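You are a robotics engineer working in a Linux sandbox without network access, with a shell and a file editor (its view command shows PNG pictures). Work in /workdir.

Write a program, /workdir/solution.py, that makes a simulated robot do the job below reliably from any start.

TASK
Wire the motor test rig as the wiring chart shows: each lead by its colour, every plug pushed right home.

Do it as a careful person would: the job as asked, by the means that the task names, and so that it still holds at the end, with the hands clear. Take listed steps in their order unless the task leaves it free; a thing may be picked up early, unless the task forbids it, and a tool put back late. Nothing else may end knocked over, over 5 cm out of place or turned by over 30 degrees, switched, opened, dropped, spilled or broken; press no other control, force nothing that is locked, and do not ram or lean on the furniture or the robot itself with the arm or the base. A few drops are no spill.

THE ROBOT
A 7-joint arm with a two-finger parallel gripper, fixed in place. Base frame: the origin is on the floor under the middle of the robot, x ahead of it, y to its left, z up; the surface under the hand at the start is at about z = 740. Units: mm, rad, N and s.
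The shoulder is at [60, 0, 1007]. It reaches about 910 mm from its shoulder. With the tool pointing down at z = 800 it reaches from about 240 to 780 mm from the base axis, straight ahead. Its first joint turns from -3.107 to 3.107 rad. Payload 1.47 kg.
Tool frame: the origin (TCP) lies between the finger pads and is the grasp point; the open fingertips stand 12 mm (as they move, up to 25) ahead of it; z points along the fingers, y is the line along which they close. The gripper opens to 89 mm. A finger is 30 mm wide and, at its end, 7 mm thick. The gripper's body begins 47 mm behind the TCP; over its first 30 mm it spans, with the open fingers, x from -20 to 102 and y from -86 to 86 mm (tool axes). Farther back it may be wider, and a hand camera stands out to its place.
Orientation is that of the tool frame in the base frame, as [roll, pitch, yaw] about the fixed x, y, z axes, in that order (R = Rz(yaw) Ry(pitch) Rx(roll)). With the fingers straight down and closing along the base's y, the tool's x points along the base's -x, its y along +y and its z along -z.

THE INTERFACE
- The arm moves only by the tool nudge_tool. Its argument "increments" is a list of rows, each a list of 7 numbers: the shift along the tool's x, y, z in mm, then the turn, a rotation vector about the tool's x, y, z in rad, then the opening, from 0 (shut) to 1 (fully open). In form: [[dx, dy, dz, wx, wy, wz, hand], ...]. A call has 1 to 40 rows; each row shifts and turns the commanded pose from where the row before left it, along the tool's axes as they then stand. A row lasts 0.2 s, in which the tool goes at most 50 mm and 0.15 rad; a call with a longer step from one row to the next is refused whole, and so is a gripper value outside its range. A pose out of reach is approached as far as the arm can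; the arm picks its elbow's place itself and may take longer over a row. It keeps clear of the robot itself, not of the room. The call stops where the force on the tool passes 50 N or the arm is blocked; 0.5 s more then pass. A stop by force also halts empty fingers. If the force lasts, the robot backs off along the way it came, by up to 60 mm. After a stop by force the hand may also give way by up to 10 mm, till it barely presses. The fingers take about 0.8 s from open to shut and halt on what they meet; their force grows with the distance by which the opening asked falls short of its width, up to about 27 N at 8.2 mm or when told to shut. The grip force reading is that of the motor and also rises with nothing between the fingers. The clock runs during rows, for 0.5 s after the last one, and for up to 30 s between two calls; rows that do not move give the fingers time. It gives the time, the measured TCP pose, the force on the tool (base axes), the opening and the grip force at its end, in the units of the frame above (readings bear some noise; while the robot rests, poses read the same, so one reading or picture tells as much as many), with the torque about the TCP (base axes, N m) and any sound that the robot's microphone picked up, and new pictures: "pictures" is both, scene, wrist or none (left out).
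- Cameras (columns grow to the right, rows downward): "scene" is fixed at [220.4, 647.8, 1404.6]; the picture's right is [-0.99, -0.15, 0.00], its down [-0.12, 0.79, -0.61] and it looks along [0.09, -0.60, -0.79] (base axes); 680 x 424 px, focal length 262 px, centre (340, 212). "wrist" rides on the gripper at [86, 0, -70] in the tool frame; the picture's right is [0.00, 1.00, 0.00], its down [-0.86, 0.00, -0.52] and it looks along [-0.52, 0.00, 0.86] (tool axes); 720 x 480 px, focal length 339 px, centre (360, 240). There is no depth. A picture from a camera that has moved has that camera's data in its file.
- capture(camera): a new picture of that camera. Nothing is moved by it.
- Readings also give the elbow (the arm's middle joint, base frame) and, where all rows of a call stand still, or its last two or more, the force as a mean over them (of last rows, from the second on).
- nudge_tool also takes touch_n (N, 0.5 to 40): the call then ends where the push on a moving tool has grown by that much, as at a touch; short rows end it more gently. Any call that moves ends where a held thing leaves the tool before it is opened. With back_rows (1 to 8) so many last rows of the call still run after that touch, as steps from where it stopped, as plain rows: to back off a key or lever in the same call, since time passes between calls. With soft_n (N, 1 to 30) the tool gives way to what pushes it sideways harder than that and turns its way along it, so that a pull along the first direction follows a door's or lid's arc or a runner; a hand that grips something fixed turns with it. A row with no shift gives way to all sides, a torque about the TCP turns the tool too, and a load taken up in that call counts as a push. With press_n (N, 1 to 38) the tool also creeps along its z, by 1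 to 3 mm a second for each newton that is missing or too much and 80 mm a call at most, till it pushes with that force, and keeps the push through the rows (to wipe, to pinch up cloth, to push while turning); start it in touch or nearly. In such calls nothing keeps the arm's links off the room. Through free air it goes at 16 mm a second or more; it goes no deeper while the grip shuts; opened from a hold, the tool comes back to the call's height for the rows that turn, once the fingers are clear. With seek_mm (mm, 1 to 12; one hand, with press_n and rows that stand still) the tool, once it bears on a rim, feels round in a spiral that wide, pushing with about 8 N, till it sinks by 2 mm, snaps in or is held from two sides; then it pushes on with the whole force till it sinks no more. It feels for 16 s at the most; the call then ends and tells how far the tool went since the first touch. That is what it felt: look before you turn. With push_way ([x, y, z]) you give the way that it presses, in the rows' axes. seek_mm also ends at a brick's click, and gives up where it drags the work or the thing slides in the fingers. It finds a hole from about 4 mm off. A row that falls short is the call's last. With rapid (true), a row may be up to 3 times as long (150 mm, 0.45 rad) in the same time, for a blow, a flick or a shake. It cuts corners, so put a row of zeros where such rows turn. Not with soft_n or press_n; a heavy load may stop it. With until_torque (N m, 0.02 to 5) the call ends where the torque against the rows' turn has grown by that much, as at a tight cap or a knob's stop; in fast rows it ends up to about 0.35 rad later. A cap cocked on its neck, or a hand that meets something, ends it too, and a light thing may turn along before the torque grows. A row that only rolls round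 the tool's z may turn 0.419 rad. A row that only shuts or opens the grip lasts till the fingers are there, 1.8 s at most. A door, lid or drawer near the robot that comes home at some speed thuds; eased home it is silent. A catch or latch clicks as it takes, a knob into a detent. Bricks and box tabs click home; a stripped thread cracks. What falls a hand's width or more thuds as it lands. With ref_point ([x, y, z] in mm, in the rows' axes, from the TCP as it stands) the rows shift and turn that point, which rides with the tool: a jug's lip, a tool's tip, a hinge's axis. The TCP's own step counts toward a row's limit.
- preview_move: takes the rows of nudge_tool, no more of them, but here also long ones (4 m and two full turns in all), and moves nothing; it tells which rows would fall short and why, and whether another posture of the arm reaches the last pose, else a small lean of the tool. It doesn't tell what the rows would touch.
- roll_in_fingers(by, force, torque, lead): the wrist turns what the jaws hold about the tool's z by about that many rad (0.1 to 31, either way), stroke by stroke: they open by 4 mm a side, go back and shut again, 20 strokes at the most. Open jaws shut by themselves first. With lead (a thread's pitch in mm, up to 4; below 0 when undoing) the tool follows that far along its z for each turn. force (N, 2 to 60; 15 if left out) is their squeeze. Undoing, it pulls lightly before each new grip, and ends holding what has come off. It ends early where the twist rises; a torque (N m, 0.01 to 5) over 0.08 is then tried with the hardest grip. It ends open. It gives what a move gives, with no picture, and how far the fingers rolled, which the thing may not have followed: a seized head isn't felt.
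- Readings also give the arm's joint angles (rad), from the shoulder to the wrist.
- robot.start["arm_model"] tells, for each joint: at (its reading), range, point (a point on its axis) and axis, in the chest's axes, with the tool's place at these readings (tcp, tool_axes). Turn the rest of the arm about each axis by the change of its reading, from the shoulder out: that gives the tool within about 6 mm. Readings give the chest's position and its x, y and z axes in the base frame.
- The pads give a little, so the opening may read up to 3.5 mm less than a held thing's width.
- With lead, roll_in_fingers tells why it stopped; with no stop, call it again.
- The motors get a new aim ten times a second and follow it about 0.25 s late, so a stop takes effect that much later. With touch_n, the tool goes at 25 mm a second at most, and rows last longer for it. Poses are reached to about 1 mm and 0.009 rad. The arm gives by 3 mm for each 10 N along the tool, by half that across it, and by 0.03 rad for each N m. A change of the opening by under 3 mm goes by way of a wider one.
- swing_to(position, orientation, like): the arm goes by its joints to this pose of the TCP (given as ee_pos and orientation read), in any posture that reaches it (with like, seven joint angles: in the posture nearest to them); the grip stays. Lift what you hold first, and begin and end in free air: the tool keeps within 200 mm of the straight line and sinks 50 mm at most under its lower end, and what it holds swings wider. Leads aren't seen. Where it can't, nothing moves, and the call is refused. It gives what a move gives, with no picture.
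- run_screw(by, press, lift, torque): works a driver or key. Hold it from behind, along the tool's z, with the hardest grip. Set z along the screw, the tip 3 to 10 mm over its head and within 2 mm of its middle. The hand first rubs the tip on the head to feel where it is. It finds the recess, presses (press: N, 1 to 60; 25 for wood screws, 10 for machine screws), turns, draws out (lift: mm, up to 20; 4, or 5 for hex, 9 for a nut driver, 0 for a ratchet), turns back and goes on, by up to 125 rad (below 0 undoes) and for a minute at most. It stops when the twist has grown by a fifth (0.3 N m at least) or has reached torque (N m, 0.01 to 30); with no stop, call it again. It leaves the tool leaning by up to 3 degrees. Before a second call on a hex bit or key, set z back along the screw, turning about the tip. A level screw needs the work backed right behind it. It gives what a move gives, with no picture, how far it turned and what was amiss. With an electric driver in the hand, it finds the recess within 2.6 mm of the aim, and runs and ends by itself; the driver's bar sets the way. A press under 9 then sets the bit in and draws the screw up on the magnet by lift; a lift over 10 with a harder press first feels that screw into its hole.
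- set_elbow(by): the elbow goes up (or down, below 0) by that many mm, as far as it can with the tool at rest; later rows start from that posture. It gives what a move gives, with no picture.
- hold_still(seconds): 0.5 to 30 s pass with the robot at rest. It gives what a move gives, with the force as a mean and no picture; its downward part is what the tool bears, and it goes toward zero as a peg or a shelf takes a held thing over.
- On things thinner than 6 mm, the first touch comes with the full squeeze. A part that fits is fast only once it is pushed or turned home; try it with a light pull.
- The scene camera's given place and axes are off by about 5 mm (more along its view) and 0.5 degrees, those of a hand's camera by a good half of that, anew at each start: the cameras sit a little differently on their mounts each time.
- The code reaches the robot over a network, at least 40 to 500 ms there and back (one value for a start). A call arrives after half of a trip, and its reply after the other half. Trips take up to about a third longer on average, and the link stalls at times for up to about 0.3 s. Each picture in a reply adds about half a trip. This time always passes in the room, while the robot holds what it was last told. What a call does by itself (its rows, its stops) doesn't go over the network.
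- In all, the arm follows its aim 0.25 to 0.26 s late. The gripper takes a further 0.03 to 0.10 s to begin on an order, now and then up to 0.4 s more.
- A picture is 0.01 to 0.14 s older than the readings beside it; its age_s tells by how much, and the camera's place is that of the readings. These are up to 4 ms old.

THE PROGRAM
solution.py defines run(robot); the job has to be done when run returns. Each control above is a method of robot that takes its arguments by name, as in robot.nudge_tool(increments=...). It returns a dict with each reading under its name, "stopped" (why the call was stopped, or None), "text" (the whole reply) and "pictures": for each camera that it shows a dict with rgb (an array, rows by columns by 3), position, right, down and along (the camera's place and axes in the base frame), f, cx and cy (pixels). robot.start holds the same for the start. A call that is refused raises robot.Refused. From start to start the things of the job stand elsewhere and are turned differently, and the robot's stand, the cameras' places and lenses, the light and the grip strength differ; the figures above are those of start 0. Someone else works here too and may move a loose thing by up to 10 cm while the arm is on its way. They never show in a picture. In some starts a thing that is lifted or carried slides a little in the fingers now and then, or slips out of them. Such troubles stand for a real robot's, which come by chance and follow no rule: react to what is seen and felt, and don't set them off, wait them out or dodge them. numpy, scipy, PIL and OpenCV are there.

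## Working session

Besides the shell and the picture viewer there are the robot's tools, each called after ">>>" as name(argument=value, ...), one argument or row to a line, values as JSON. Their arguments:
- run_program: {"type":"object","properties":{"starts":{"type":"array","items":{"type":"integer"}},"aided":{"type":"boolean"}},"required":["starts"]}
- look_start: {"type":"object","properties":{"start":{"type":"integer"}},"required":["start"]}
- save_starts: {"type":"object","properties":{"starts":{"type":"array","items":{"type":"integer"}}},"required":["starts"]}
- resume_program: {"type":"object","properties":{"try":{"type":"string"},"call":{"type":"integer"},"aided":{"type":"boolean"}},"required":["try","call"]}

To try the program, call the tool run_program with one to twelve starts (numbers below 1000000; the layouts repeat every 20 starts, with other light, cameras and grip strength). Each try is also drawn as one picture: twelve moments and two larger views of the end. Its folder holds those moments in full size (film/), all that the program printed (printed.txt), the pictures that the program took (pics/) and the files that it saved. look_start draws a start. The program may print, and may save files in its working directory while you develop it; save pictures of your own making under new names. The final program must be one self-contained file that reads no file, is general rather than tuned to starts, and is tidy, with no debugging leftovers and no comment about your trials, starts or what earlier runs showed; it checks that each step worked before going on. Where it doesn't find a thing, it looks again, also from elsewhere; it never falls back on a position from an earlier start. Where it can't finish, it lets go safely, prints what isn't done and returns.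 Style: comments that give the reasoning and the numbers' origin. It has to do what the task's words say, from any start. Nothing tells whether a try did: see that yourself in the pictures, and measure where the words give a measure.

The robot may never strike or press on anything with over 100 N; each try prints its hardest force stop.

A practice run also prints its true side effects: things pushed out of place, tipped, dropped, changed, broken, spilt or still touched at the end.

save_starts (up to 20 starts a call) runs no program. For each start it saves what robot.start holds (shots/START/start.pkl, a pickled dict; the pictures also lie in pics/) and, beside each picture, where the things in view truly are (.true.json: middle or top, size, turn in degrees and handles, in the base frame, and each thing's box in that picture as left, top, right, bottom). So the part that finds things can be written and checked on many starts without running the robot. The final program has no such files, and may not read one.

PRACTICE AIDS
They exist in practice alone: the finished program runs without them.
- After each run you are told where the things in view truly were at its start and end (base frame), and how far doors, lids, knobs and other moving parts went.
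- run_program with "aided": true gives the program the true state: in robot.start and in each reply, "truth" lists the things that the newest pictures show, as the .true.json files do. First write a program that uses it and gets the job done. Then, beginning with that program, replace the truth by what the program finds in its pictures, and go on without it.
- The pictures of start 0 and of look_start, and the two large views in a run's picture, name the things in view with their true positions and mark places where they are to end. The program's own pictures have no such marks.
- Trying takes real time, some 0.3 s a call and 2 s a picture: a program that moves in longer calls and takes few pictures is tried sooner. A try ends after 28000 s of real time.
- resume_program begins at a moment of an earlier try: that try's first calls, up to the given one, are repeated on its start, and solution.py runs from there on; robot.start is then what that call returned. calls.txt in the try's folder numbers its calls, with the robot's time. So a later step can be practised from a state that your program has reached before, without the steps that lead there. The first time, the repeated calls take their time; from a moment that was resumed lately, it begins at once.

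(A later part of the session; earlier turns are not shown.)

View /tmp/a.png

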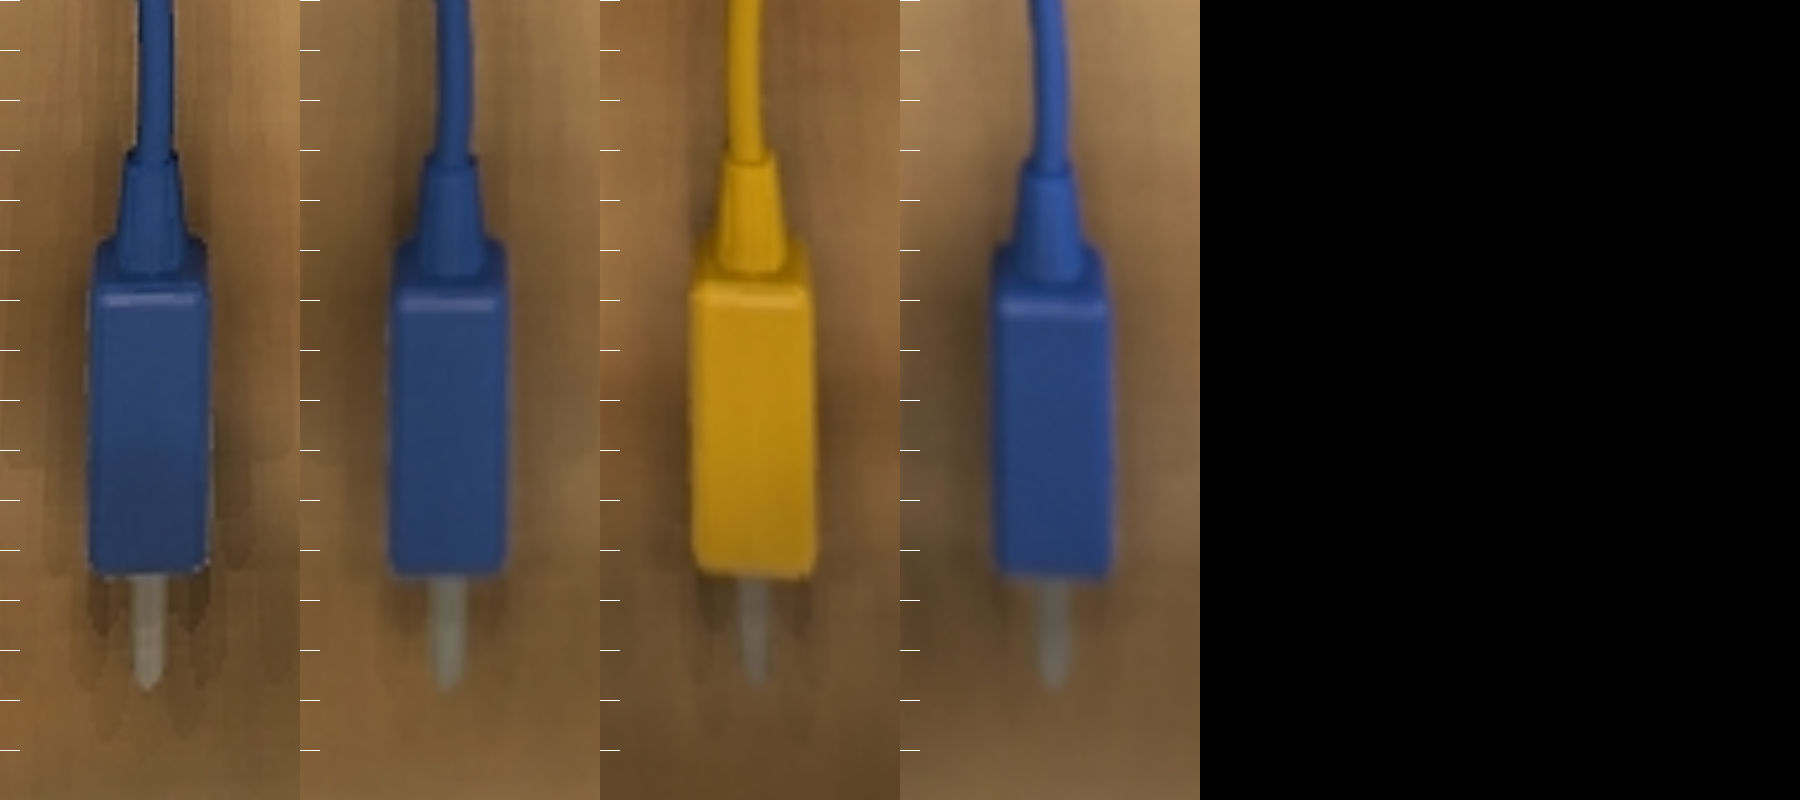

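```bash
cd /workdir && ls && cat src/a_base.py
```

```text
an1.py
an2.py
an3.py
an4.py
an5.py
an6.py
an7.py
devlib.py
ex1.py
ex2.py
ex3.py
lib.py
mont.py
overview.py
pics
runs
shots
solution.py
src
start0
tl.py
"""Wire the motor test rig as its chart shows.

The board is found in the scene picture, the sockets and the chart with the hand
camera. Then each plug is looked for, picked up, checked in the fingers, pushed
home and checked again.

Rig frame: origin in the middle of the socket row, u to the right along the row,
v into the modules' fronts, w up. Plug frame: origin in the middle of the plug's
body, y along the pin, z up when it lies flat. Units: mm, rad, N.
"""
import cv2
import numpy as np
from scipy.ndimage import gaussian_filter1d, map_coordinates
from scipy.optimize import least_squares
from scipy.spatial.transform import Rotation

# The robot, from its description.
SHOULDER = np.array([60.0, 0.0, 1007.0])
FULL_OPENING = 89.0
TABLE_Z = 740.0
FINGER_HALF_WIDTH = 15.0
FINGER_TIP = 25.3            # ahead of the TCP when nearly shut (25 by the description)

# The rig's make, measured in hand-camera pictures.
BOARD_SIZE = (720.0, 320.0)
BOARD_THICKNESS = 12.0
BOARD_V = -75.0              # the board's middle, before the modules' fronts
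BOARD_W = -42.3              # the board's top, under the sockets
SOCKET_U = np.array([78.0 * m + s for m in range(-2, 3) for s in (-19.0, 19.0)])
SOCKET_RADIUS = 7.0          # of the dark disc round each hole
CHART_V, CHART_W = 148.0, 127.0   # about where the chart's row of dots stands
CHART_LEAN = 0.25
CHART_PITCH = 40.0           # from dot to dot

# A plug's make, measured likewise.
BODY = np.array([6.0, 15.0, 6.0])   # half sizes
BODY_ROUNDING = 1.5
PIN_TIP = 27.0               # from the body's middle
BOOT_END = -25.0

COLOURS = ('red', 'yellow', 'green', 'blue', 'black')
UP = np.array([0.0, 0.0, 1.0])


class Trouble(Exception):
    """A step did not work; the message says what was seen."""


def turn(x=0.0, y=0.0, z=0.0):
    return Rotation.from_rotvec([x, y, z]).as_matrix()


def wrap(angle):
    return (angle + np.pi) % (2 * np.pi) - np.pi


class Frame:
    """A pose in the base frame. Calling it takes its own points to the base frame."""

    def __init__(self, origin, axes):
        self.origin = np.array(origin, float)
        self.axes = np.array(axes, float)

    def __call__(self, points):
        return self.origin + np.asarray(points, float) @ self.axes.T

    def __matmul__(self, inner):
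        return Frame(self(inner.origin), self.axes @ inner.axes)

    def local(self, points):
        return (np.asarray(points, float) - self.origin) @ self.axes

    def inverse(self):
        return Frame(-self.origin @ self.axes, self.axes.T)

    def moved(self, step):
        """Shifted by step[:3] and turned by step[3:], both in its own axes."""
        return Frame(self(step[:3]), self.axes @ turn(*step[3:]))

    def shifted(self, by):
        return Frame(self.origin + by, self.axes)

    @property
    def heading(self):
        """The turn about the vertical that takes the base's y to this frame's y."""
        return np.arctan2(-self.axes[0, 1], self.axes[1, 1])


def level(origin, heading):
    return Frame(origin, turn(z=heading))


def hand_pose(frame, point, tilt=0.0, yaw=0.0):
    """The tool at a point of the frame, fingers down and leaning by tilt toward the
    frame's y, the camera on the near side."""
    down = np.array([[0.0, -1.0, 0.0], [-1.0, 0.0, 0.0], [0.0, 0.0, -1.0]])
    return frame @ Frame(point, turn(z=yaw) @ turn(x=tilt) @ down)


# ---------------------------------------------------------------- pictures

class View:
    """A picture and the camera's pose, corrected by the error of its mount."""

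    def __init__(self, picture, mount=np.zeros(6)):
        self.rgb = picture['rgb'].astype(np.float32)
        self.grey = self.rgb.mean(axis=2)
        self.focal = picture['f']
        self.centre = np.array([picture['cx'], picture['cy']]) - 0.5
        self.given = Frame(picture['position'], np.column_stack(
            [picture['right'], picture['down'], picture['along']]))
        self.camera = self.given.moved(mount)

    def project(self, points, camera=None):
        local = (camera or self.camera).local(points)
        return local[..., :2] / np.maximum(local[..., 2:], 1e-3) * self.focal + self.centre

    def scale(self, point):
        """Pixels per mm at that point."""
        return self.focal / self.camera.local(point)[..., 2]

    def shows(self, points, margin=3):
        pixels = self.project(points)
        size = np.array(self.grey.shape[::-1])
        return np.all((pixels >= margin) & (pixels < size - 1 - margin), axis=-1)

    def sample(self, image, grid):
        """The image's values at a grid of base points; zero outside the picture."""
        pixels = np.clip(self.project(grid), -9, 9999).astype(np.float32)
        return cv2.remap(image, pixels[..., 0], pixels[..., 1], cv2.INTER_LINEAR)


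def plane_grid(frame, xs, ys, second_axis):
    """Base points of a grid along the frame's x and one other of its axes."""
    return (frame.origin + xs[None, :, None] * frame.axes[:, 0]
            + ys[:, None, None] * frame.axes[:, second_axis])


def pick(image, pixels):
    return map_coordinates(image, [pixels[..., 1], pixels[..., 0]], order=1, mode='nearest')


def find_board(view):
    """Rough rig frame from the pale board on the darker table, or None."""
    red, green, blue = np.moveaxis(view.rgb, 2, 0)
    # The board has about twice the green-minus-blue of the table; the cap keeps
    # yellow things from counting for more than the board does.
    wood = np.clip(green - blue, 0, 70) * (red > green)
    layers = np.dstack([wood, np.ones_like(wood)])
    cell = 8.0
    across, ahead = np.arange(-1100, 1100, cell), np.arange(-50, 1150, cell)

    def box(image, grow):
        size = tuple(int((s + 2 * grow) / cell) | 1 for s in BOARD_SIZE)
        return cv2.boxFilter(image, -1, size, normalize=False, borderType=cv2.BORDER_CONSTANT)

    def mean(sums):
        return sums[..., 0] / np.maximum(sums[..., 1], 1)

    best, found = 6.0, None      # a board in plain view scores over 11
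    for heading in np.radians(np.arange(-180, 180, 2.0)):
        frame = level([0, 0, TABLE_Z + BOARD_THICKNESS], heading)
        grid = plane_grid(frame, across, ahead, 1)
        top = view.sample(layers, grid)
        whole = box(top, 0)
        rim, round_it = whole - box(top, -32), box(top, 32) - whole
        seen = np.maximum(whole[..., 1], 0) * cell ** 2 / np.prod(BOARD_SIZE)
        score = (np.minimum(mean(whole), mean(rim)) - mean(round_it)) * np.sqrt(seen)
        # The rig stands within reach and faces the robot.
        score[(np.hypot(grid[..., 0], grid[..., 1]) > 950) | (ahead[:, None] < 200)] = 0
        at = np.unravel_index(score.argmax(), score.shape)
        if score[at] > best:
            best, found = score[at], level(level(grid[at], heading)([0, -BOARD_V, -BOARD_W]), heading)
    return found


def socket_template(step):
    """A socket: black hole, bright rim, dark disc, on a pale front."""
    span = np.arange(-9.5, 9.5 + step / 2, step)
    radius = np.hypot(*np.meshgrid(span, span))
    look = np.select([radius < 2.2, radius < 3.0, radius < SOCKET_RADIUS], [-0.3, 0.4, 0.0], 1.0)
    return cv2.GaussianBlur(look.astype(np.float32), (0, 0), 0.6 / step)


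def match_map(image, template):
    """Normalised match of the template centred on each pixel."""
    rows, cols = template.shape
    padded = cv2.copyMakeBorder(image, rows // 2, (rows - 1) // 2, cols // 2, (cols - 1) // 2,
                                cv2.BORDER_REPLICATE)
    return cv2.matchTemplate(padded, template, cv2.TM_CCOEFF_NORMED)


def align_front(view, rig, marks):
    """Search round a rough rig frame for the one at which the marks match best.

    A mark is (template at 1 mm a pixel, u, w). Returns the frame and the mean match.
    """
    us, ws = np.arange(-260.0, 261.0), np.arange(-45.0, 61.0)
    shifts = np.arange(-45.0, 46.0)
    best = (-1.0, rig)
    for dv in np.arange(-42.0, 43.0, 3.0):
        for dyaw in np.radians(np.arange(-8.0, 8.1, 1.0)):
            frame = rig.moved([0, dv, 0, 0, 0, dyaw])
            front = view.sample(view.grey, plane_grid(frame, us, ws, 2))
            total = np.zeros((7, len(shifts)))
            for template, u, w in marks:
                rows, cols = template.shape
                top = int(round(w - ws[0])) - rows // 2 - 3
                left = int(round(u - us[0] + shifts[0])) - cols // 2
                total += cv2.matchTemplate(front[top:top + rows + 6, left:left + cols + len(shifts) - 1],
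                                           template, cv2.TM_CCOEFF_NORMED)
            row, col = np.unravel_index(total.argmax(), total.shape)
            score = total[row, col] / len(marks) - 0.005 * abs(row - 3)
            if score > best[0]:
                best = (score, frame.moved([shifts[col], 0, 0, 0, 0, 0]))
    return best[1], best[0]


def see_socket(view, rig, index, search=4.0):
    """The pixel at the middle of an empty socket's disc, or None if it isn't in plain view."""
    step = 0.25
    frame = rig.moved([SOCKET_U[index], 0, 0, 0, 0, 0])
    span = np.arange(-9.5 - search, 9.5 + search + step / 2, step)
    if not view.shows(frame([[-9, 0, -9], [9, 0, -9], [-9, 0, 9], [9, 0, 9]])).all():
        return None
    front = view.sample(view.grey, plane_grid(frame, span, span, 2))
    match = cv2.matchTemplate(front, socket_template(step), cv2.TM_CCOEFF_NORMED)
    if match.max() < 0.75:
        return None
    centre = np.array(np.unravel_index(match.argmax(), match.shape)[::-1]) + 9.5 / step
    # Fit a circle to the disc's edge, found along 32 spokes.
    angles = np.arange(32) * np.pi / 16
    spokes = np.column_stack([np.cos(angles), np.sin(angles)])
    radii = np.arange(SOCKET_RADIUS - 2.2, SOCKET_RADIUS + 2.2, step / 2) / step
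    for _ in range(2):
        rise = np.diff(pick(front, centre + spokes[:, None] * radii[:, None]), axis=1)
        weight = np.maximum(rise, 1e-3) ** 2
        edge = weight @ (radii[1:] - 0.25) / weight.sum(axis=1)
        terms = np.column_stack([spokes, np.ones(32)])
        circle = np.linalg.lstsq(terms, edge, rcond=None)[0]
        centre = centre + circle[:2]
    if np.std(edge - terms @ circle) * step > 0.3 or abs(circle[2] * step - SOCKET_RADIUS) > 0.6:
        return None
    u, w = span[0] + centre * step
    return view.project(frame([u, 0, w]))


def see_sockets(view, rig, indices=range(10), search=4.0):
    seen = [(view, index, see_socket(view, rig, index, search)) for index in indices]
    return [sighting for sighting in seen if sighting[2] is not None]


def adjust(sightings, rig):
    """The rig frame and the camera mount's error that explain all socket sightings."""
    def frame_of(x):
        return rig.moved([x[0], x[1], x[2], 0, 0, x[3]])

    def misfit(x):
        frame = frame_of(x)
        errors = [view.project(frame([SOCKET_U[index], 0, 0]), view.given.moved(x[4:])) - pixel
                  for view, index, pixel in sightings]
        # The mount is off by about 3 mm and 0.005 rad; a sighting is good to 0.2 px.
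        return np.concatenate(errors + [x[4:7] / 3.0 * 0.2, x[7:] / 0.005 * 0.2])

    fit = least_squares(misfit, np.zeros(10), loss='soft_l1', f_scale=0.3, x_scale='jac')
    return frame_of(fit.x), fit.x[4:], np.sqrt(np.mean(fit.fun[:-6] ** 2))


# ---------------------------------------------------------------- the arm

class Arm:
    """Moves given as poses in the base frame, always counted from the measured pose."""

    def __init__(self, robot):
        self.robot = robot
        self.opening = FULL_OPENING
        self.note(robot.start)

    def note(self, reply):
        self.reply = reply
        self.tool = Frame(reply['ee_pos'], Rotation.from_euler('xyz', reply['orientation']).as_matrix())
        self.width = reply['gripper_width']
        self.force = np.array(reply.get('mean force', reply['contact_force']), float)
        return reply

    def rows(self, start, goal, step):
        """Equal rows of at most step mm and 0.12 rad on the straight way between two poses."""
        spin = Rotation.from_matrix(start.axes.T @ goal.axes).as_rotvec()
        way = goal.origin - start.origin
        count = int(max(1, np.ceil(np.linalg.norm(way) / step), np.ceil(np.linalg.norm(spin) / 0.12)))
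        return [[*map(float, (way / count) @ start.axes @ turn(*(spin * i / count))),
                 *map(float, spin / count), self.opening / FULL_OPENING] for i in range(count)]

    def rest(self, count):
        return [[0.0] * 6 + [self.opening / FULL_OPENING]] * count

    def send(self, rows, picture=False, **options):
        """Run the rows, 40 to a call, till they end or one is stopped."""
        for first in range(0, len(rows), 40):
            if picture and first + 40 >= len(rows):
                options['pictures'] = 'wrist'
            self.note(self.robot.nudge_tool(increments=rows[first:first + 40], **options))
            if self.reply['stopped']:
                break
        return self.reply

    def error(self, goal):
        return (np.linalg.norm(goal.origin - self.tool.origin),
                Rotation.from_matrix(self.tool.axes.T @ goal.axes).magnitude())

    def go(self, *goals, step=30.0, picture=False):
        """Pass through the poses in free air and come to rest at the last."""
        rows = [row for start, goal in zip((self.tool,) + goals, goals)
                for row in self.rows(start, goal, step)]
        reply = self.send(rows + self.rest(2), picture)
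        distance, angle = self.error(goals[-1])
        if reply['stopped'] or distance > 6 or angle > 0.04:
            raise Trouble(reply['stopped'] or 'the arm fell short of a pose')

    def grip(self, opening, picture=False):
        self.opening = opening
        self.send(self.rest(3), picture)

    def swing(self, goal, side):
        """Go to the pose with the elbow out to one side (+1 right, -1 left).

        With the camera toward the robot, joint 7 stands near its end at +-pi. An elbow
        to the right gives it room at -pi, one to the left at +pi.
        """
        bearing = np.arctan2(*(goal.origin - SHOULDER)[1::-1])
        like = [bearing - 0.9 * side, 0.55, 1.1 * side, 2.0, -0.65 * side, 0.9, -2.6 * side]
        self.note(self.robot.swing_to(
            position=goal.origin.tolist(),
            orientation=Rotation.from_matrix(goal.axes).as_euler('xyz').tolist(),
            like=[float(angle) for angle in like]))

    @property
    def side(self):
        return 1 if self.reply['joint angles'][6] < 0 else -1
```

```bash
cd /workdir && cat src/b_plug.py && cat src/dev.py && cat src/t_survey.py && cat tl.py mont.py
```

```text
def balance_of(view, rig):
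    """Factors per channel that give the board one standard colour, whatever the light."""
    board = rig.moved([0, BOARD_V, BOARD_W, 0, 0, 0])
    grid = plane_grid(board, np.arange(-300.0, 300, 6), np.arange(-120.0, 50, 6), 1)
    colours = view.sample(view.rgb, grid)[view.shows(grid)]
    return (np.array([170.0, 130.0, 82.0]) / np.median(colours, axis=0)).astype(np.float32)


def has_colour(rgb, colour):
    """Which of these balanced pixels have a lead's colour.

    Log ratios don't change with shade. As (red/green, green/blue) they are about:
    board (0.3, 0.4), red (1.1, 0.2), yellow (0.3, 1.5), green (-0.7, 0.7),
    blue (-0.4, -0.5), black (0.15, 0.2). The limits lie half way between.
    """
    logs = np.log(rgb + 8)
    warm, sunny = logs[..., 0] - logs[..., 1], logs[..., 1] - logs[..., 2]
    if colour == 'red':
        return warm > 0.7
    if colour == 'yellow':
        return (sunny > 0.95) & (warm > -0.1) & (warm < 0.6)
    if colour == 'green':
        return (warm < -0.25) & (sunny > 0.3)
    if colour == 'blue':
        return (warm < 0.0) & (sunny < -0.22)
    return ((rgb.max(axis=-1) < 90) & (rgb[..., 0] - rgb[..., 2] < 26)
            & (warm > -0.2) & (warm < 0.4) & (sunny > -0.2))


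def read_chart(view, rig, balance):
    """{colour: (left socket, right socket)} from the chart's row of ten dots, or None.

    The chart draws the modules and their sockets in the rig's own order, and each
    dot has the colour of the lead that goes there.
    """
    sheet = rig.moved([0, CHART_V, CHART_W, -CHART_LEAN, 0, 0])
    us, ws = np.arange(-340.0, 341.0), np.arange(-90.0, 91.0)
    flat = view.sample(view.rgb * balance, plane_grid(sheet, us, ws, 2))
    radius = np.hypot(*np.mgrid[-13:14, -13:14])

    def mean_over(image, where):
        return cv2.filter2D(image, -1, (where / where.sum()).astype(np.float32))

    # A dot (radius 8) is of one colour inside and unlike the paper round it.
    inside = mean_over(flat, radius < 5)
    spread = np.sqrt(np.maximum(mean_over(flat ** 2, radius < 5) - inside ** 2, 0).sum(axis=2))
    contrast = np.linalg.norm(inside - mean_over(flat, (radius > 10.5) & (radius < 13)), axis=2)
    dot = np.clip(contrast - 2.5 * spread, 0, 70)
    places = np.arange(10) - 4.5
    rows, cols = np.mgrid[20:len(ws) - 20, 215:len(us) - 215]
    best, dots = 0.0, None
    for pitch in CHART_PITCH * np.arange(0.86, 1.14, 0.01):
        for slope in np.arange(-0.08, 0.081, 0.02):
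            across = np.round(places * pitch).astype(int)
            rise = np.round(places * pitch * slope).astype(int)
            total = sum(dot[rows + r, cols + c] for r, c in zip(rise, across))
            at = np.unravel_index(total.argmax(), total.shape)
            if total[at] > best:
                best, dots = total[at], (rows[at] + rise, cols[at] + across)
    if dots is None or dot[dots].min() < 10:
        return None
    chart = {colour: tuple(map(int, np.flatnonzero(has_colour(inside[dots], colour))))
             for colour in COLOURS}
    if any(len(ends) != 2 for ends in chart.values()) or len(set(sum(chart.values(), ()))) != 10:
        return None
    return chart


def hand_mask(view, tool, opening):
    """Pixels that the fingers and their links may cover, with 2 mm to spare."""
    mask = np.zeros(view.grey.shape, np.uint8)
    gap = opening / 2
    for side in (-1, 1):
        for part in ([(gap - 2, FINGER_TIP + 2), (gap + 11, FINGER_TIP + 2), (gap + 18, -20), (gap - 2, -20)],
                     [(gap - 2, -8), (gap + 22, -8), (gap + 45, -47), (gap - 2, -47)]):
            points = [(x, side * y, z) for x in (-20, 19) for y, z in part]
            pixels = np.round(view.project(tool(points))).astype(np.int32)
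            cv2.fillConvexPoly(mask, cv2.convexHull(pixels), 1)
    return mask > 0


def body_outline(view, plug):
    """Points (plug frame) along the body's outline in the picture, with outward normals.

    A rounded box is a smaller box grown by the rounding, so the points lie on that
    smaller box. Those behind the boot and cable are left out.
    """
    signs = np.array([[x, y, z] for x in (-1, 1) for y in (-1, 1) for z in (-1, 1)])
    corners = signs * (BODY - BODY_ROUNDING)
    pixels = view.project(plug(corners))
    hull = cv2.convexHull(pixels.astype(np.float32), returnPoints=False).ravel()
    points, normals = [], []
    for a, b in zip(hull, np.roll(hull, -1)):
        along = pixels[b] - pixels[a]
        normal = np.array([along[1], -along[0]]) / max(np.linalg.norm(along), 1e-6)
        normal *= np.sign(normal @ (pixels[a] - pixels.mean(axis=0)))
        count = int(np.linalg.norm(along) / view.scale(plug.origin) / 1.2)
        for share in (np.arange(count) + 0.5) / max(count, 1):
            points.append(corners[a] + share * (corners[b] - corners[a]))
            normals.append(normal)
    points, normals = np.array(points), np.array(normals)
    tail = view.project(plug([[0, y, 0] for y in np.arange(-BODY[1], -40, -1.0)]))
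    edge = view.project(plug(points)) + normals * BODY_ROUNDING * view.scale(plug.origin)
    clear = np.linalg.norm(edge[:, None] - tail, axis=2).min(axis=1) > 4.5 * view.scale(plug.origin)
    return points[clear], normals[clear]


def body_edges(view, mask, plug, reach):
    """Where the outline truly runs: the sharpest step out of the plug's colour near each point."""
    points, normals = body_outline(view, plug)
    scale = view.scale(plug.origin)
    offsets = np.arange(-reach * scale - 2, reach * scale + 2.1, 0.5)
    lines = ((view.project(plug(points)) + normals * BODY_ROUNDING * scale)[:, None]
             + normals[:, None] * offsets[:, None])
    colours = np.stack([pick(view.rgb[..., channel], lines) for channel in range(3)], axis=-1)
    step = np.linalg.norm(gaussian_filter1d(colours, 1.5, axis=1, order=1), axis=2)
    within = pick(mask, lines)
    strength = step[:, 4:-4] * np.maximum(within[:, :-8] - within[:, 8:], 0)
    at = strength.argmax(axis=1) + 4
    near = np.abs(np.arange(len(offsets)) - at[:, None]) <= 3
    weight = near * step ** 2 + 1e-9
    pixels = (weight[..., None] * lines).sum(axis=1) / weight.sum(axis=1, keepdims=True)
    found = (strength.max(axis=1) > 1.0) & view.shows(plug(points), 8)
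    return points[found], normals[found], pixels[found], len(points)


def fit_plug(sights, plug, freedom):
    """Fit a plug's pose to its outline in one or more (view, colour mask).

    freedom says how far each of the pose's six numbers may be off (0 holds it).
    Returns the pose and the share of the outline that lies on a real edge.
    """
    freedom = np.array(freedom, float)
    start, x = plug, np.zeros(6)
    for reach in (4.0, 2.5, 1.5):
        edges = [(view, *body_edges(view, mask, plug, reach)) for view, mask in sights]
        if sum(len(edge[1]) for edge in edges) < 12:
            return plug, 0.0

        def misfit(x):
            pose = start.moved(x * freedom)
            gaps = [((view.project(pose(points)) - pixels) * normals).sum(axis=1)
                    / view.scale(pose.origin) + BODY_ROUNDING
                    for view, points, normals, pixels, _ in edges]
            return np.concatenate(gaps + [0.3 * x])

        fit = least_squares(misfit, x, loss='cauchy', f_scale=0.4, diff_step=None, max_nfev=30)
        x = fit.x
        plug = start.moved(x * freedom)
    return plug, np.sum(np.abs(fit.fun[:-6]) < 0.7) / sum(edge[4] for edge in edges)


def tail_evidence(view, mask, plug):
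    """Near 1 where the lead's colour goes on behind the body and not before it."""
    axis = np.array([[0, y, 0] for y in np.arange(22.0, 32.0)])
    return (pick(mask, view.project(plug(-axis))).mean()
            - pick(mask, view.project(plug(axis))).mean())


def lying_plugs(view, mask, rig):
    """Poses of the plugs of the mask's colour that lie on the board, the clearest first."""
    cell = 1.5
    floor = rig.moved([0, 0, BOARD_W + BODY[2], 0, 0, 0])
    us, vs = np.arange(-460, 460, cell), np.arange(-330, 110, cell)
    top = view.sample(mask, plane_grid(floor, us, vs, 1))
    top[np.ix_(vs > -2, np.abs(us) < SOCKET_U[-1] + 60)] = 0      # the modules
    span = np.arange(-22, 23) * cell
    headings = np.radians(np.arange(0, 360, 15))
    scores = []
    for heading in headings:
        x = span[None, :] * np.cos(heading) + span[:, None] * np.sin(heading)
        y = span[:, None] * np.cos(heading) - span[None, :] * np.sin(heading)
        body = (np.abs(x) < 5.5) & (np.abs(y) < 14)
        tail = (np.abs(x) < 2) & (y < -15) & (y > -31)
        beside = (np.abs(x) < 15) & (np.abs(y) < 27) & ((np.abs(x) > 9.5) | (y > 20))
        kernel = 0.8 * body / body.sum() + 0.2 * tail / tail.sum() - beside / beside.sum()
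        scores.append(cv2.filter2D(top, -1, kernel.astype(np.float32)))
    score, best_heading = np.max(scores, axis=0), np.argmax(scores, axis=0)
    plugs = []
    for _ in range(6):
        row, col = np.unravel_index(score.argmax(), score.shape)
        if score[row, col] < 0.55:       # a bare cable scores about 0.5
            break
        heading = headings[best_heading[row, col]]
        cv2.circle(score, (int(col), int(row)), int(11 / cell), 0, -1)
        guess = floor.moved([us[col], vs[row], 0, 0, 0, heading])
        plug, quality = fit_plug([(view, mask)], guess, [4, 4, 0, 0, 0, 0.3])
        evidence = tail_evidence(view, mask, plug)
        if evidence < 0:
            plug = plug.moved([0, 0, 0, 0, 0, np.pi])
        if quality > 0.45 and all(np.linalg.norm(plug.origin - p.origin) > 10 for _, p in plugs):
            plugs.append((quality + 0.3 * abs(evidence), plug))
    return [plug for _, plug in sorted(plugs, key=lambda entry: -entry[0])]


# ---- development only
import pickle as _pickle, time as _time, traceback as _tb
_LOG = open('log.txt', 'w')
def log(*a):
    print(*[np.round(x, 2) if isinstance(x, (np.ndarray, float, np.floating)) else x for x in a], file=_LOG, flush=True)
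np.set_printoptions(suppress=True, linewidth=200)
class _Rec:
    def __init__(s, robot):
        s.r = robot; s.start = robot.start; s.Refused = robot.Refused; s.calls = []; s.truth = robot.start.get('truth')
        s.keep('start', {}, robot.start)
    def keep(s, name, kw, r):
        d = {k: v for k, v in r.items() if k != 'pictures'}
        d['pictures'] = {c: {**p, 'rgb': cv2.imencode('.png', p['rgb'])[1]} for c, p in (r.get('pictures') or {}).items()}
        s.calls.append((name, kw, d))
        if d['pictures'] and 'truth' in r: s.truth = r['truth']
    def __getattr__(s, name):
        def f(**kw):
            try: r = getattr(s.r, name)(**kw)
            except Exception as e:
                log('#', len(s.calls), name, 'EXC', e); raise
            s.keep(name, kw, r)
            if 'ee_pos' in r:
                log('#', len(s.calls) - 1, name[:5], 't', r['time'], len(kw.get('increments', [])), r['ee_pos'], 'F', r.get('mean force', r['contact_force']), 'w', r['gripper_width'], 'q', np.array(r['joint angles']), 'PIC' if r.get('pictures') else '', r.get('heard', ''), (r['stopped'] or '')[:70])
            else: log('#', len(s.calls) - 1, name, r['text'][:200])
            return r
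        return f
_run = run
def run(robot):
    global REC
    REC = _Rec(robot); t = _time.time()
    try: _run(REC)
    except Exception: log(_tb.format_exc()); print('CRASH', _tb.format_exc()[-300:])
    _pickle.dump(REC.calls, open('calls.pkl', 'wb'))
    log('real', _time.time() - t, 'cpu', _time.process_time())

def run(robot):
    arm=Arm(robot)
    rig=find_board(View(robot.start['pictures']['scene']))
    goal=hand_pose(rig,[0,-130,290])
    bearing=np.arctan2(*(goal.origin-SHOULDER)[1::-1])
    side=1 if wrap(rig.heading+np.pi/2-bearing)<0 else -1
    arm.swing(goal,side)
    def look(p,t=0,y=0):
        arm.go(hand_pose(rig,p,t,y),picture=True);return View(arm.reply['pictures']['wrist'])
    v=look([0,-130,290]);r2=find_board(v);log('board',rig.local(r2.origin),r2.heading-rig.heading);rig=r2
    look([0,-100,320],.35)
    v=look([0,-110,130],.55)
    r2,sc=align_front(v,rig,[(socket_template(1.),u,0) for u in SOCKET_U]);log('front',rig.local(r2.origin),r2.heading-rig.heading,sc);rig=r2
    S=see_sockets(v,rig,search=5);log(len(S))
    for p,t,y in [([0,-75,70],.35,0),([0,-90,70],0,0),([-50*side,-80,90],.2,-.7*side),([40*side,-80,90],.3,.25*side)]:
        v=look(p,t,y);s=see_sockets(v,rig,search=6);log(len(s));S+=s
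    rig,mount,rms=adjust(S,rig);log('rig',rig.origin,np.degrees(rig.heading),'mount',mount[:3],mount[3:]*1000,rms)
    look([0,-130,220],0)
    arm.grip(28)
    arm.swing(hand_pose(rig,[200,-130,200]),-side)
    look([200,-100,130],0)
    look([238,-80,40],0)
    arm.go(hand_pose(rig,[0,-130,200]))
    arm.swing(hand_pose(rig,[-200,-130,200]),1)
    look([-200,-100,130],0)
    look([-238,-80,40],0)
    arm.go(hand_pose(rig,[0,-130,200]))
import pickle,glob,cv2,numpy as np,re
np.set_printoptions(suppress=True,linewidth=200,precision=2)
def load(d):
    C=pickle.load(open(d+'/calls.pkl','rb'))
    for n,kw,r in C:
        for p in r['pictures'].values(): p['rgb']=cv2.imdecode(p['rgb'],1)
    return C
import sys
from PIL import Image
out=sys.argv[1]; cols=int(sys.argv[2]); ims=[Image.open(f) for f in sys.argv[3:]]
w=max(i.width for i in ims);h=max(i.height for i in ims)
M=Image.new('RGB',(w*cols,h*((len(ims)+cols-1)//cols)))
for k,i in enumerate(ims): M.paste(i,((k%cols)*w,(k//cols)*h))
M.save(out)
```

View /workdir/start0/pics/000_scene.png

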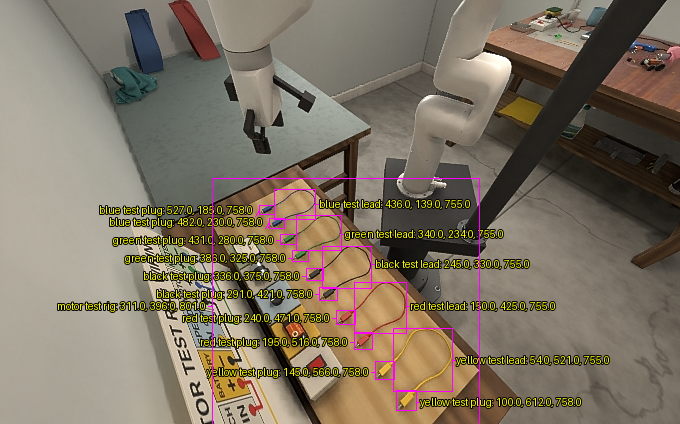

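```bash
cd /workdir && ls runs runs/008_start2 runs/008_start2/pics runs/004_start0 && cat runs/008_start2/log.txt && cat shots/0/pics/000_scene.true.json | head -c 3000
```

```text
runs:
002_start1
003_start0
004_start0
005_start1
005_start10
005_start2
008_start10
008_start2
008_start53

runs/004_start0:
calls.txt
film
film.png
pics
pics.pkl
printed.txt
solution.py

runs/008_start2:
calls.pkl
calls.txt
film
film.png
log.txt
pics
printed.txt
solution.py

runs/008_start2/pics:
000_scene.json
000_scene.png
000_wrist.json
000_wrist.png
002_wrist.json
002_wrist.png
004_wrist.json
004_wrist.png
005_wrist.json
005_wrist.png
007_wrist.json
007_wrist.png
008_wrist.json
008_wrist.png
010_wrist.json
010_wrist.png
011_wrist.json
011_wrist.png
013_wrist.json
013_wrist.png
017_wrist.json
017_wrist.png
018_wrist.json
018_wrist.png
023_wrist.json
023_wrist.png
024_wrist.json
024_wrist.png
# 1 swing t 4.5 0 [411.8, 436.0, 1084.4] F [0.3, 0.7, 0.7] w 88.7 q [ 0.1   0.54  1.17  1.29 -0.49  1.62 -2.72]   
# 2 nudge t 5.8 3 [411.3, 436.2, 1084.1] F [-0.17, 0.3, 0.12] w 88.7 q [ 0.1   0.54  1.17  1.29 -0.49  1.62 -2.72] PIC  
board [-1.44 -0.58  0.  ] 0.03
# 3 nudge t 9.6 5 [434.3, 455.4, 1114.5] F [0.04, 0.32, 0.11] w 88.7 q [-0.23  0.34  1.34  1.59 -0.45  1.15 -2.79] PIC  
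# 4 nudge t 12.2 9 [427.8, 448.3, 924.3] F [0.19, 0.09, -0.26] w 88.7 q [-0.17  0.31  1.05  2.17 -0.84  0.35 -2.42] PIC  
front [8.   2.86 0.  ] -0.02 0.92
10
# 5 nudge t 17.4 5 [457.9, 470.7, 864.1] F [0.22, 0.14, -0.45] w 88.7 q [ 0.06  0.61  0.9   1.89 -0.87  0.63 -2.48] PIC  
10
# 6 nudge t 19.3 5 [447.8, 459.5, 864.4] F [-0.19, -0.56, -0.27] w 88.7 q [ 0.18  0.76  0.93  1.57 -0.65  1.14 -2.67] PIC  
8
# 7 nudge t 22.1 9 [419.0, 503.0, 885.1] F [0.01, 0.12, 0.01] w 88.7 q [ 0.39  0.62  0.76  1.64 -0.7   1.01 -1.82] PIC  
9
# 8 nudge t 25.2 10 [483.2, 438.8, 883.6] F [-0.05, 0.0, 0.12] w 88.7 q [-0.11  0.65  1.03  1.86 -0.73  0.72 -2.93] PIC  
9
rig [505.58 519.44 795.01] -45.06 mount [-0.55 -1.34 -8.62] [ 0.51  2.79 -0.86] 0.15
# 9 nudge t 27.9 7 [415.1, 427.3, 1015.2] F [-0.38, -0.38, 0.36] w 88.7 q [ 0.01  0.49  1.12  1.54 -0.44  1.39 -2.76] PIC  
# 10 nudge t 30.0 3 [415.1, 427.4, 1015.3] F [0.1, 0.12, -0.05] w 27.9 q [ 0.02  0.49  1.12  1.54 -0.44  1.39 -2.76]   
# 11 swing t 36.9 0 [555.0, 285.5, 995.4] F [-0.6, -0.6, -0.6] w 27.9 q [ 1.3   0.54 -1.03  1.51  0.46  1.36  2.59]   
# 12 nudge t 38.6 5 [576.0, 308.4, 925.1] F [-0.09, 0.13, -0.26] w 27.9 q [ 1.22  0.68 -0.94  1.5   0.56  1.25  2.56] PIC  
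# 13 nudge t 40.7 6 [616.9, 293.8, 834.7] F [0.15, 0.17, -0.33] w 27.9 q [ 1.07  0.87 -0.85  1.44  0.69  1.14  2.47] PIC  
# 14 nudge t 44.0 12 [413.4, 428.6, 994.5] F [-0.2, -0.06, 0.02] w 27.9 q [ 1.72  0.48 -1.06  1.59  0.42  1.33  2.96]   
# 15 swing t 51.0 0 [272.4, 568.7, 994.8] F [-0.2, 0.6, 0.1] w 27.9 q [ 0.72  0.57  0.72  1.31 -0.37  1.39 -2.5 ]   
# 16 nudge t 52.7 5 [293.3, 591.4, 924.6] F [0.33, 0.13, -0.15] w 27.9 q [ 0.75  0.71  0.67  1.29 -0.44  1.28 -2.5 ] PIC  
# 17 nudge t 54.8 6 [280.2, 631.1, 834.9] F [0.11, 0.55, -0.05] w 27.9 q [ 0.87  0.92  0.61  1.18 -0.52  1.18 -2.45] PIC  
# 18 nudge t 58.0 12 [413.4, 427.5, 994.9] F [0.1, -0.34, 0.33] w 27.9 q [ 0.25  0.35  0.75  1.61 -0.25  1.28 -2.88]   
real 45.03 cpu 10.44
{"time_s": 0.0, "things": [{"name": "red test lead", "centre": [150.0, 425.0, 755.0], "corners": [[99.0, 413.0, 754.0], [146.0, 369.0, 754.0], [223.0, 454.0, 758.0], [178.0, 499.0, 758.0]], "top_z": 758.0, "box": [354, 282, 406, 333]}, {"name": "red test plug", "centre": [195.0, 516.0, 758.0], "size": [12.0, 12.0, 52.0], "yaw": -45.0, "tilt": 90, "foot_top_z": [752.0, 764.0], "box": [354, 332, 372, 349]}, {"name": "red test plug", "centre": [240.0, 471.0, 758.0], "size": [12.0, 12.0, 52.0], "yaw": -45.0, "tilt": 90, "foot_top_z": [752.0, 764.0], "box": [336, 310, 355, 324]}, {"name": "yellow test lead", "centre": [54.0, 521.0, 755.0], "corners": [[0.0, 513.0, 754.0], [42.0, 469.0, 754.0], [128.0, 549.0, 758.0], [83.0, 595.0, 758.0]], "top_z": 758.0, "box": [393, 328, 452, 391]}, {"name": "yellow test plug", "centre": [100.0, 612.0, 758.0], "size": [12.0, 12.0, 52.0], "yaw": -45.0, "tilt": 90, "foot_top_z": [752.0, 764.0], "box": [396, 390, 416, 410]}, {"name": "yellow test plug", "centre": [145.0, 566.0, 758.0], "size": [12.0, 12.0, 52.0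], "yaw": -45.0, "tilt": 90, "foot_top_z": [752.0, 764.0], "box": [375, 361, 394, 379]}, {"name": "green test lead", "centre": [340.0, 234.0, 755.0], "corners": [[286.0, 235.0, 754.0], [337.0, 180.0, 754.0], [414.0, 263.0, 758.0], [369.0, 308.0, 758.0]], "top_z": 758.0, "box": [296, 215, 341, 250]}, {"name": "green test plug", "centre": [386.0, 325.0, 758.0], "size": [12.0, 12.0, 52.0], "yaw": -45.0, "tilt": 90, "foot_top_z": [752.0, 764.0], "box": [292, 250, 308, 261]}, {"name": "green test plug", "centre": [431.0, 280.0, 758.0], "size": [12.0, 12.0, 52.0], "yaw": -45.0, "tilt": 90, "foot_top_z": [752.0, 764.0], "box": [280, 234, 296, 244]}, {"name": "blue test lead", "centre": [436.0, 139.0, 755.0], "corners": [[384.0, 131.0, 754.0], [437.0, 84.0, 754.0], [510.0, 168.0, 758.0], [465.0, 213.0, 758.0]], "top_z": 758.0, "box": [274, 189, 315, 219]}, {"name": "blue test plug", "centre": [482.0, 230.0, 758.0], "size": [12.0, 12.0, 52.0], "yaw": -45.0, "tilt": 90, "foot_top_z": [752.0, 764.0], "box": [269, 218, 284, 228]}, {"name": "blue test plug", "centre": [527.0, 185.0, 758.0], "size": [12.0, 12.0, 52.0], "yaw": -45.0, "tilt": 90, "foot_top_z": [752.0, 764.0], "box": [259, 205, 274, 214]}, {"name": "black test lead", "centre": [245.0, 330.0, 755.0], "corners": [[191.0, 330.0, 754.0], [241.0, 275.0, 754.0], [319.0, 358.0, 758.0], [274.0, 404.0, 758.0]], "top_z": 758.0, "box": [322, 246, 371, 288]}, {"name": "black test plug", "centre": [291.0, 421.0, 758.0], "size": [12.0, 12.0, 52.0], "yaw": -45.0, "tilt": 90, "foot_top_z": [752.0, 764.0], "box": [319, 287, 337, 300]}, {"name": "black test plug", "centre": [336.0, 375.0, 758.0], "size": [12.0, 12.0, 52.0], "yaw": -45.0, "tilt": 90, "foot_top_z": [752.0, 764.0], "box": [306, 268, 323, 280]}, {"name": "motor test rig", "centre":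 [311.0, 396.0, 801.0], "size": [720.0, 320.0, 122.0], "yaw": -45.0, "tilt": 0, "foot_top_z": [740.0, 862.0], "box": [212, 178, 479, 424]}]}
```

```bash
cd /workdir && python3 mont.py /tmp/m.png 2 runs/008_start2/pics/002_wrist.png runs/008_start2/pics/004_wrist.png runs/008_start2/pics/005_wrist.png runs/008_start2/pics/017_wrist.png runs/008_start2/pics/018_wrist.png runs/008_start2/pics/013_wrist.png; ls runs/004_start0/pics; cat runs/004_start0/calls.txt
```

```text
000_scene.json
000_scene.png
000_wrist.json
000_wrist.png
011_wrist.json
011_wrist.png
012_wrist.json
012_wrist.png
014_wrist.json
014_wrist.png
015_wrist.json
015_wrist.png
016_wrist.json
016_wrist.png
018_wrist.json
018_wrist.png
019_wrist.json
019_wrist.png
020_wrist.json
020_wrist.png
021_wrist.json
021_wrist.png
023_wrist.json
023_wrist.png
024_wrist.json
024_wrist.png
025_wrist.json
025_wrist.png
026_wrist.json
026_wrist.png
028_wrist.json
028_wrist.png
029_wrist.json
029_wrist.png
030_wrist.json
030_wrist.png
031_wrist.json
031_wrist.png
033_wrist.json
033_wrist.png
034_wrist.json
034_wrist.png
1 2.2 s nudge_tool
2 4.0 s nudge_tool
3 7.7 s nudge_tool
4 9.3 s hold_still
5 10.7 s nudge_tool
6 14.4 s nudge_tool
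7 16.0 s hold_still
8 17.3 s nudge_tool
9 18.7 s nudge_tool
10 20.3 s nudge_tool
11 21.9 s nudge_tool
12 23.8 s nudge_tool
13 25.8 s nudge_tool
14 27.4 s nudge_tool
15 28.9 s nudge_tool
16 30.4 s nudge_tool
17 32.0 s nudge_tool
18 33.2 s nudge_tool
19 34.5 s nudge_tool
20 35.9 s nudge_tool
21 37.3 s nudge_tool
22 38.8 s nudge_tool
23 40.0 s nudge_tool
24 41.2 s nudge_tool
25 43.1 s nudge_tool
26 44.4 s nudge_tool
27 46.0 s nudge_tool
```

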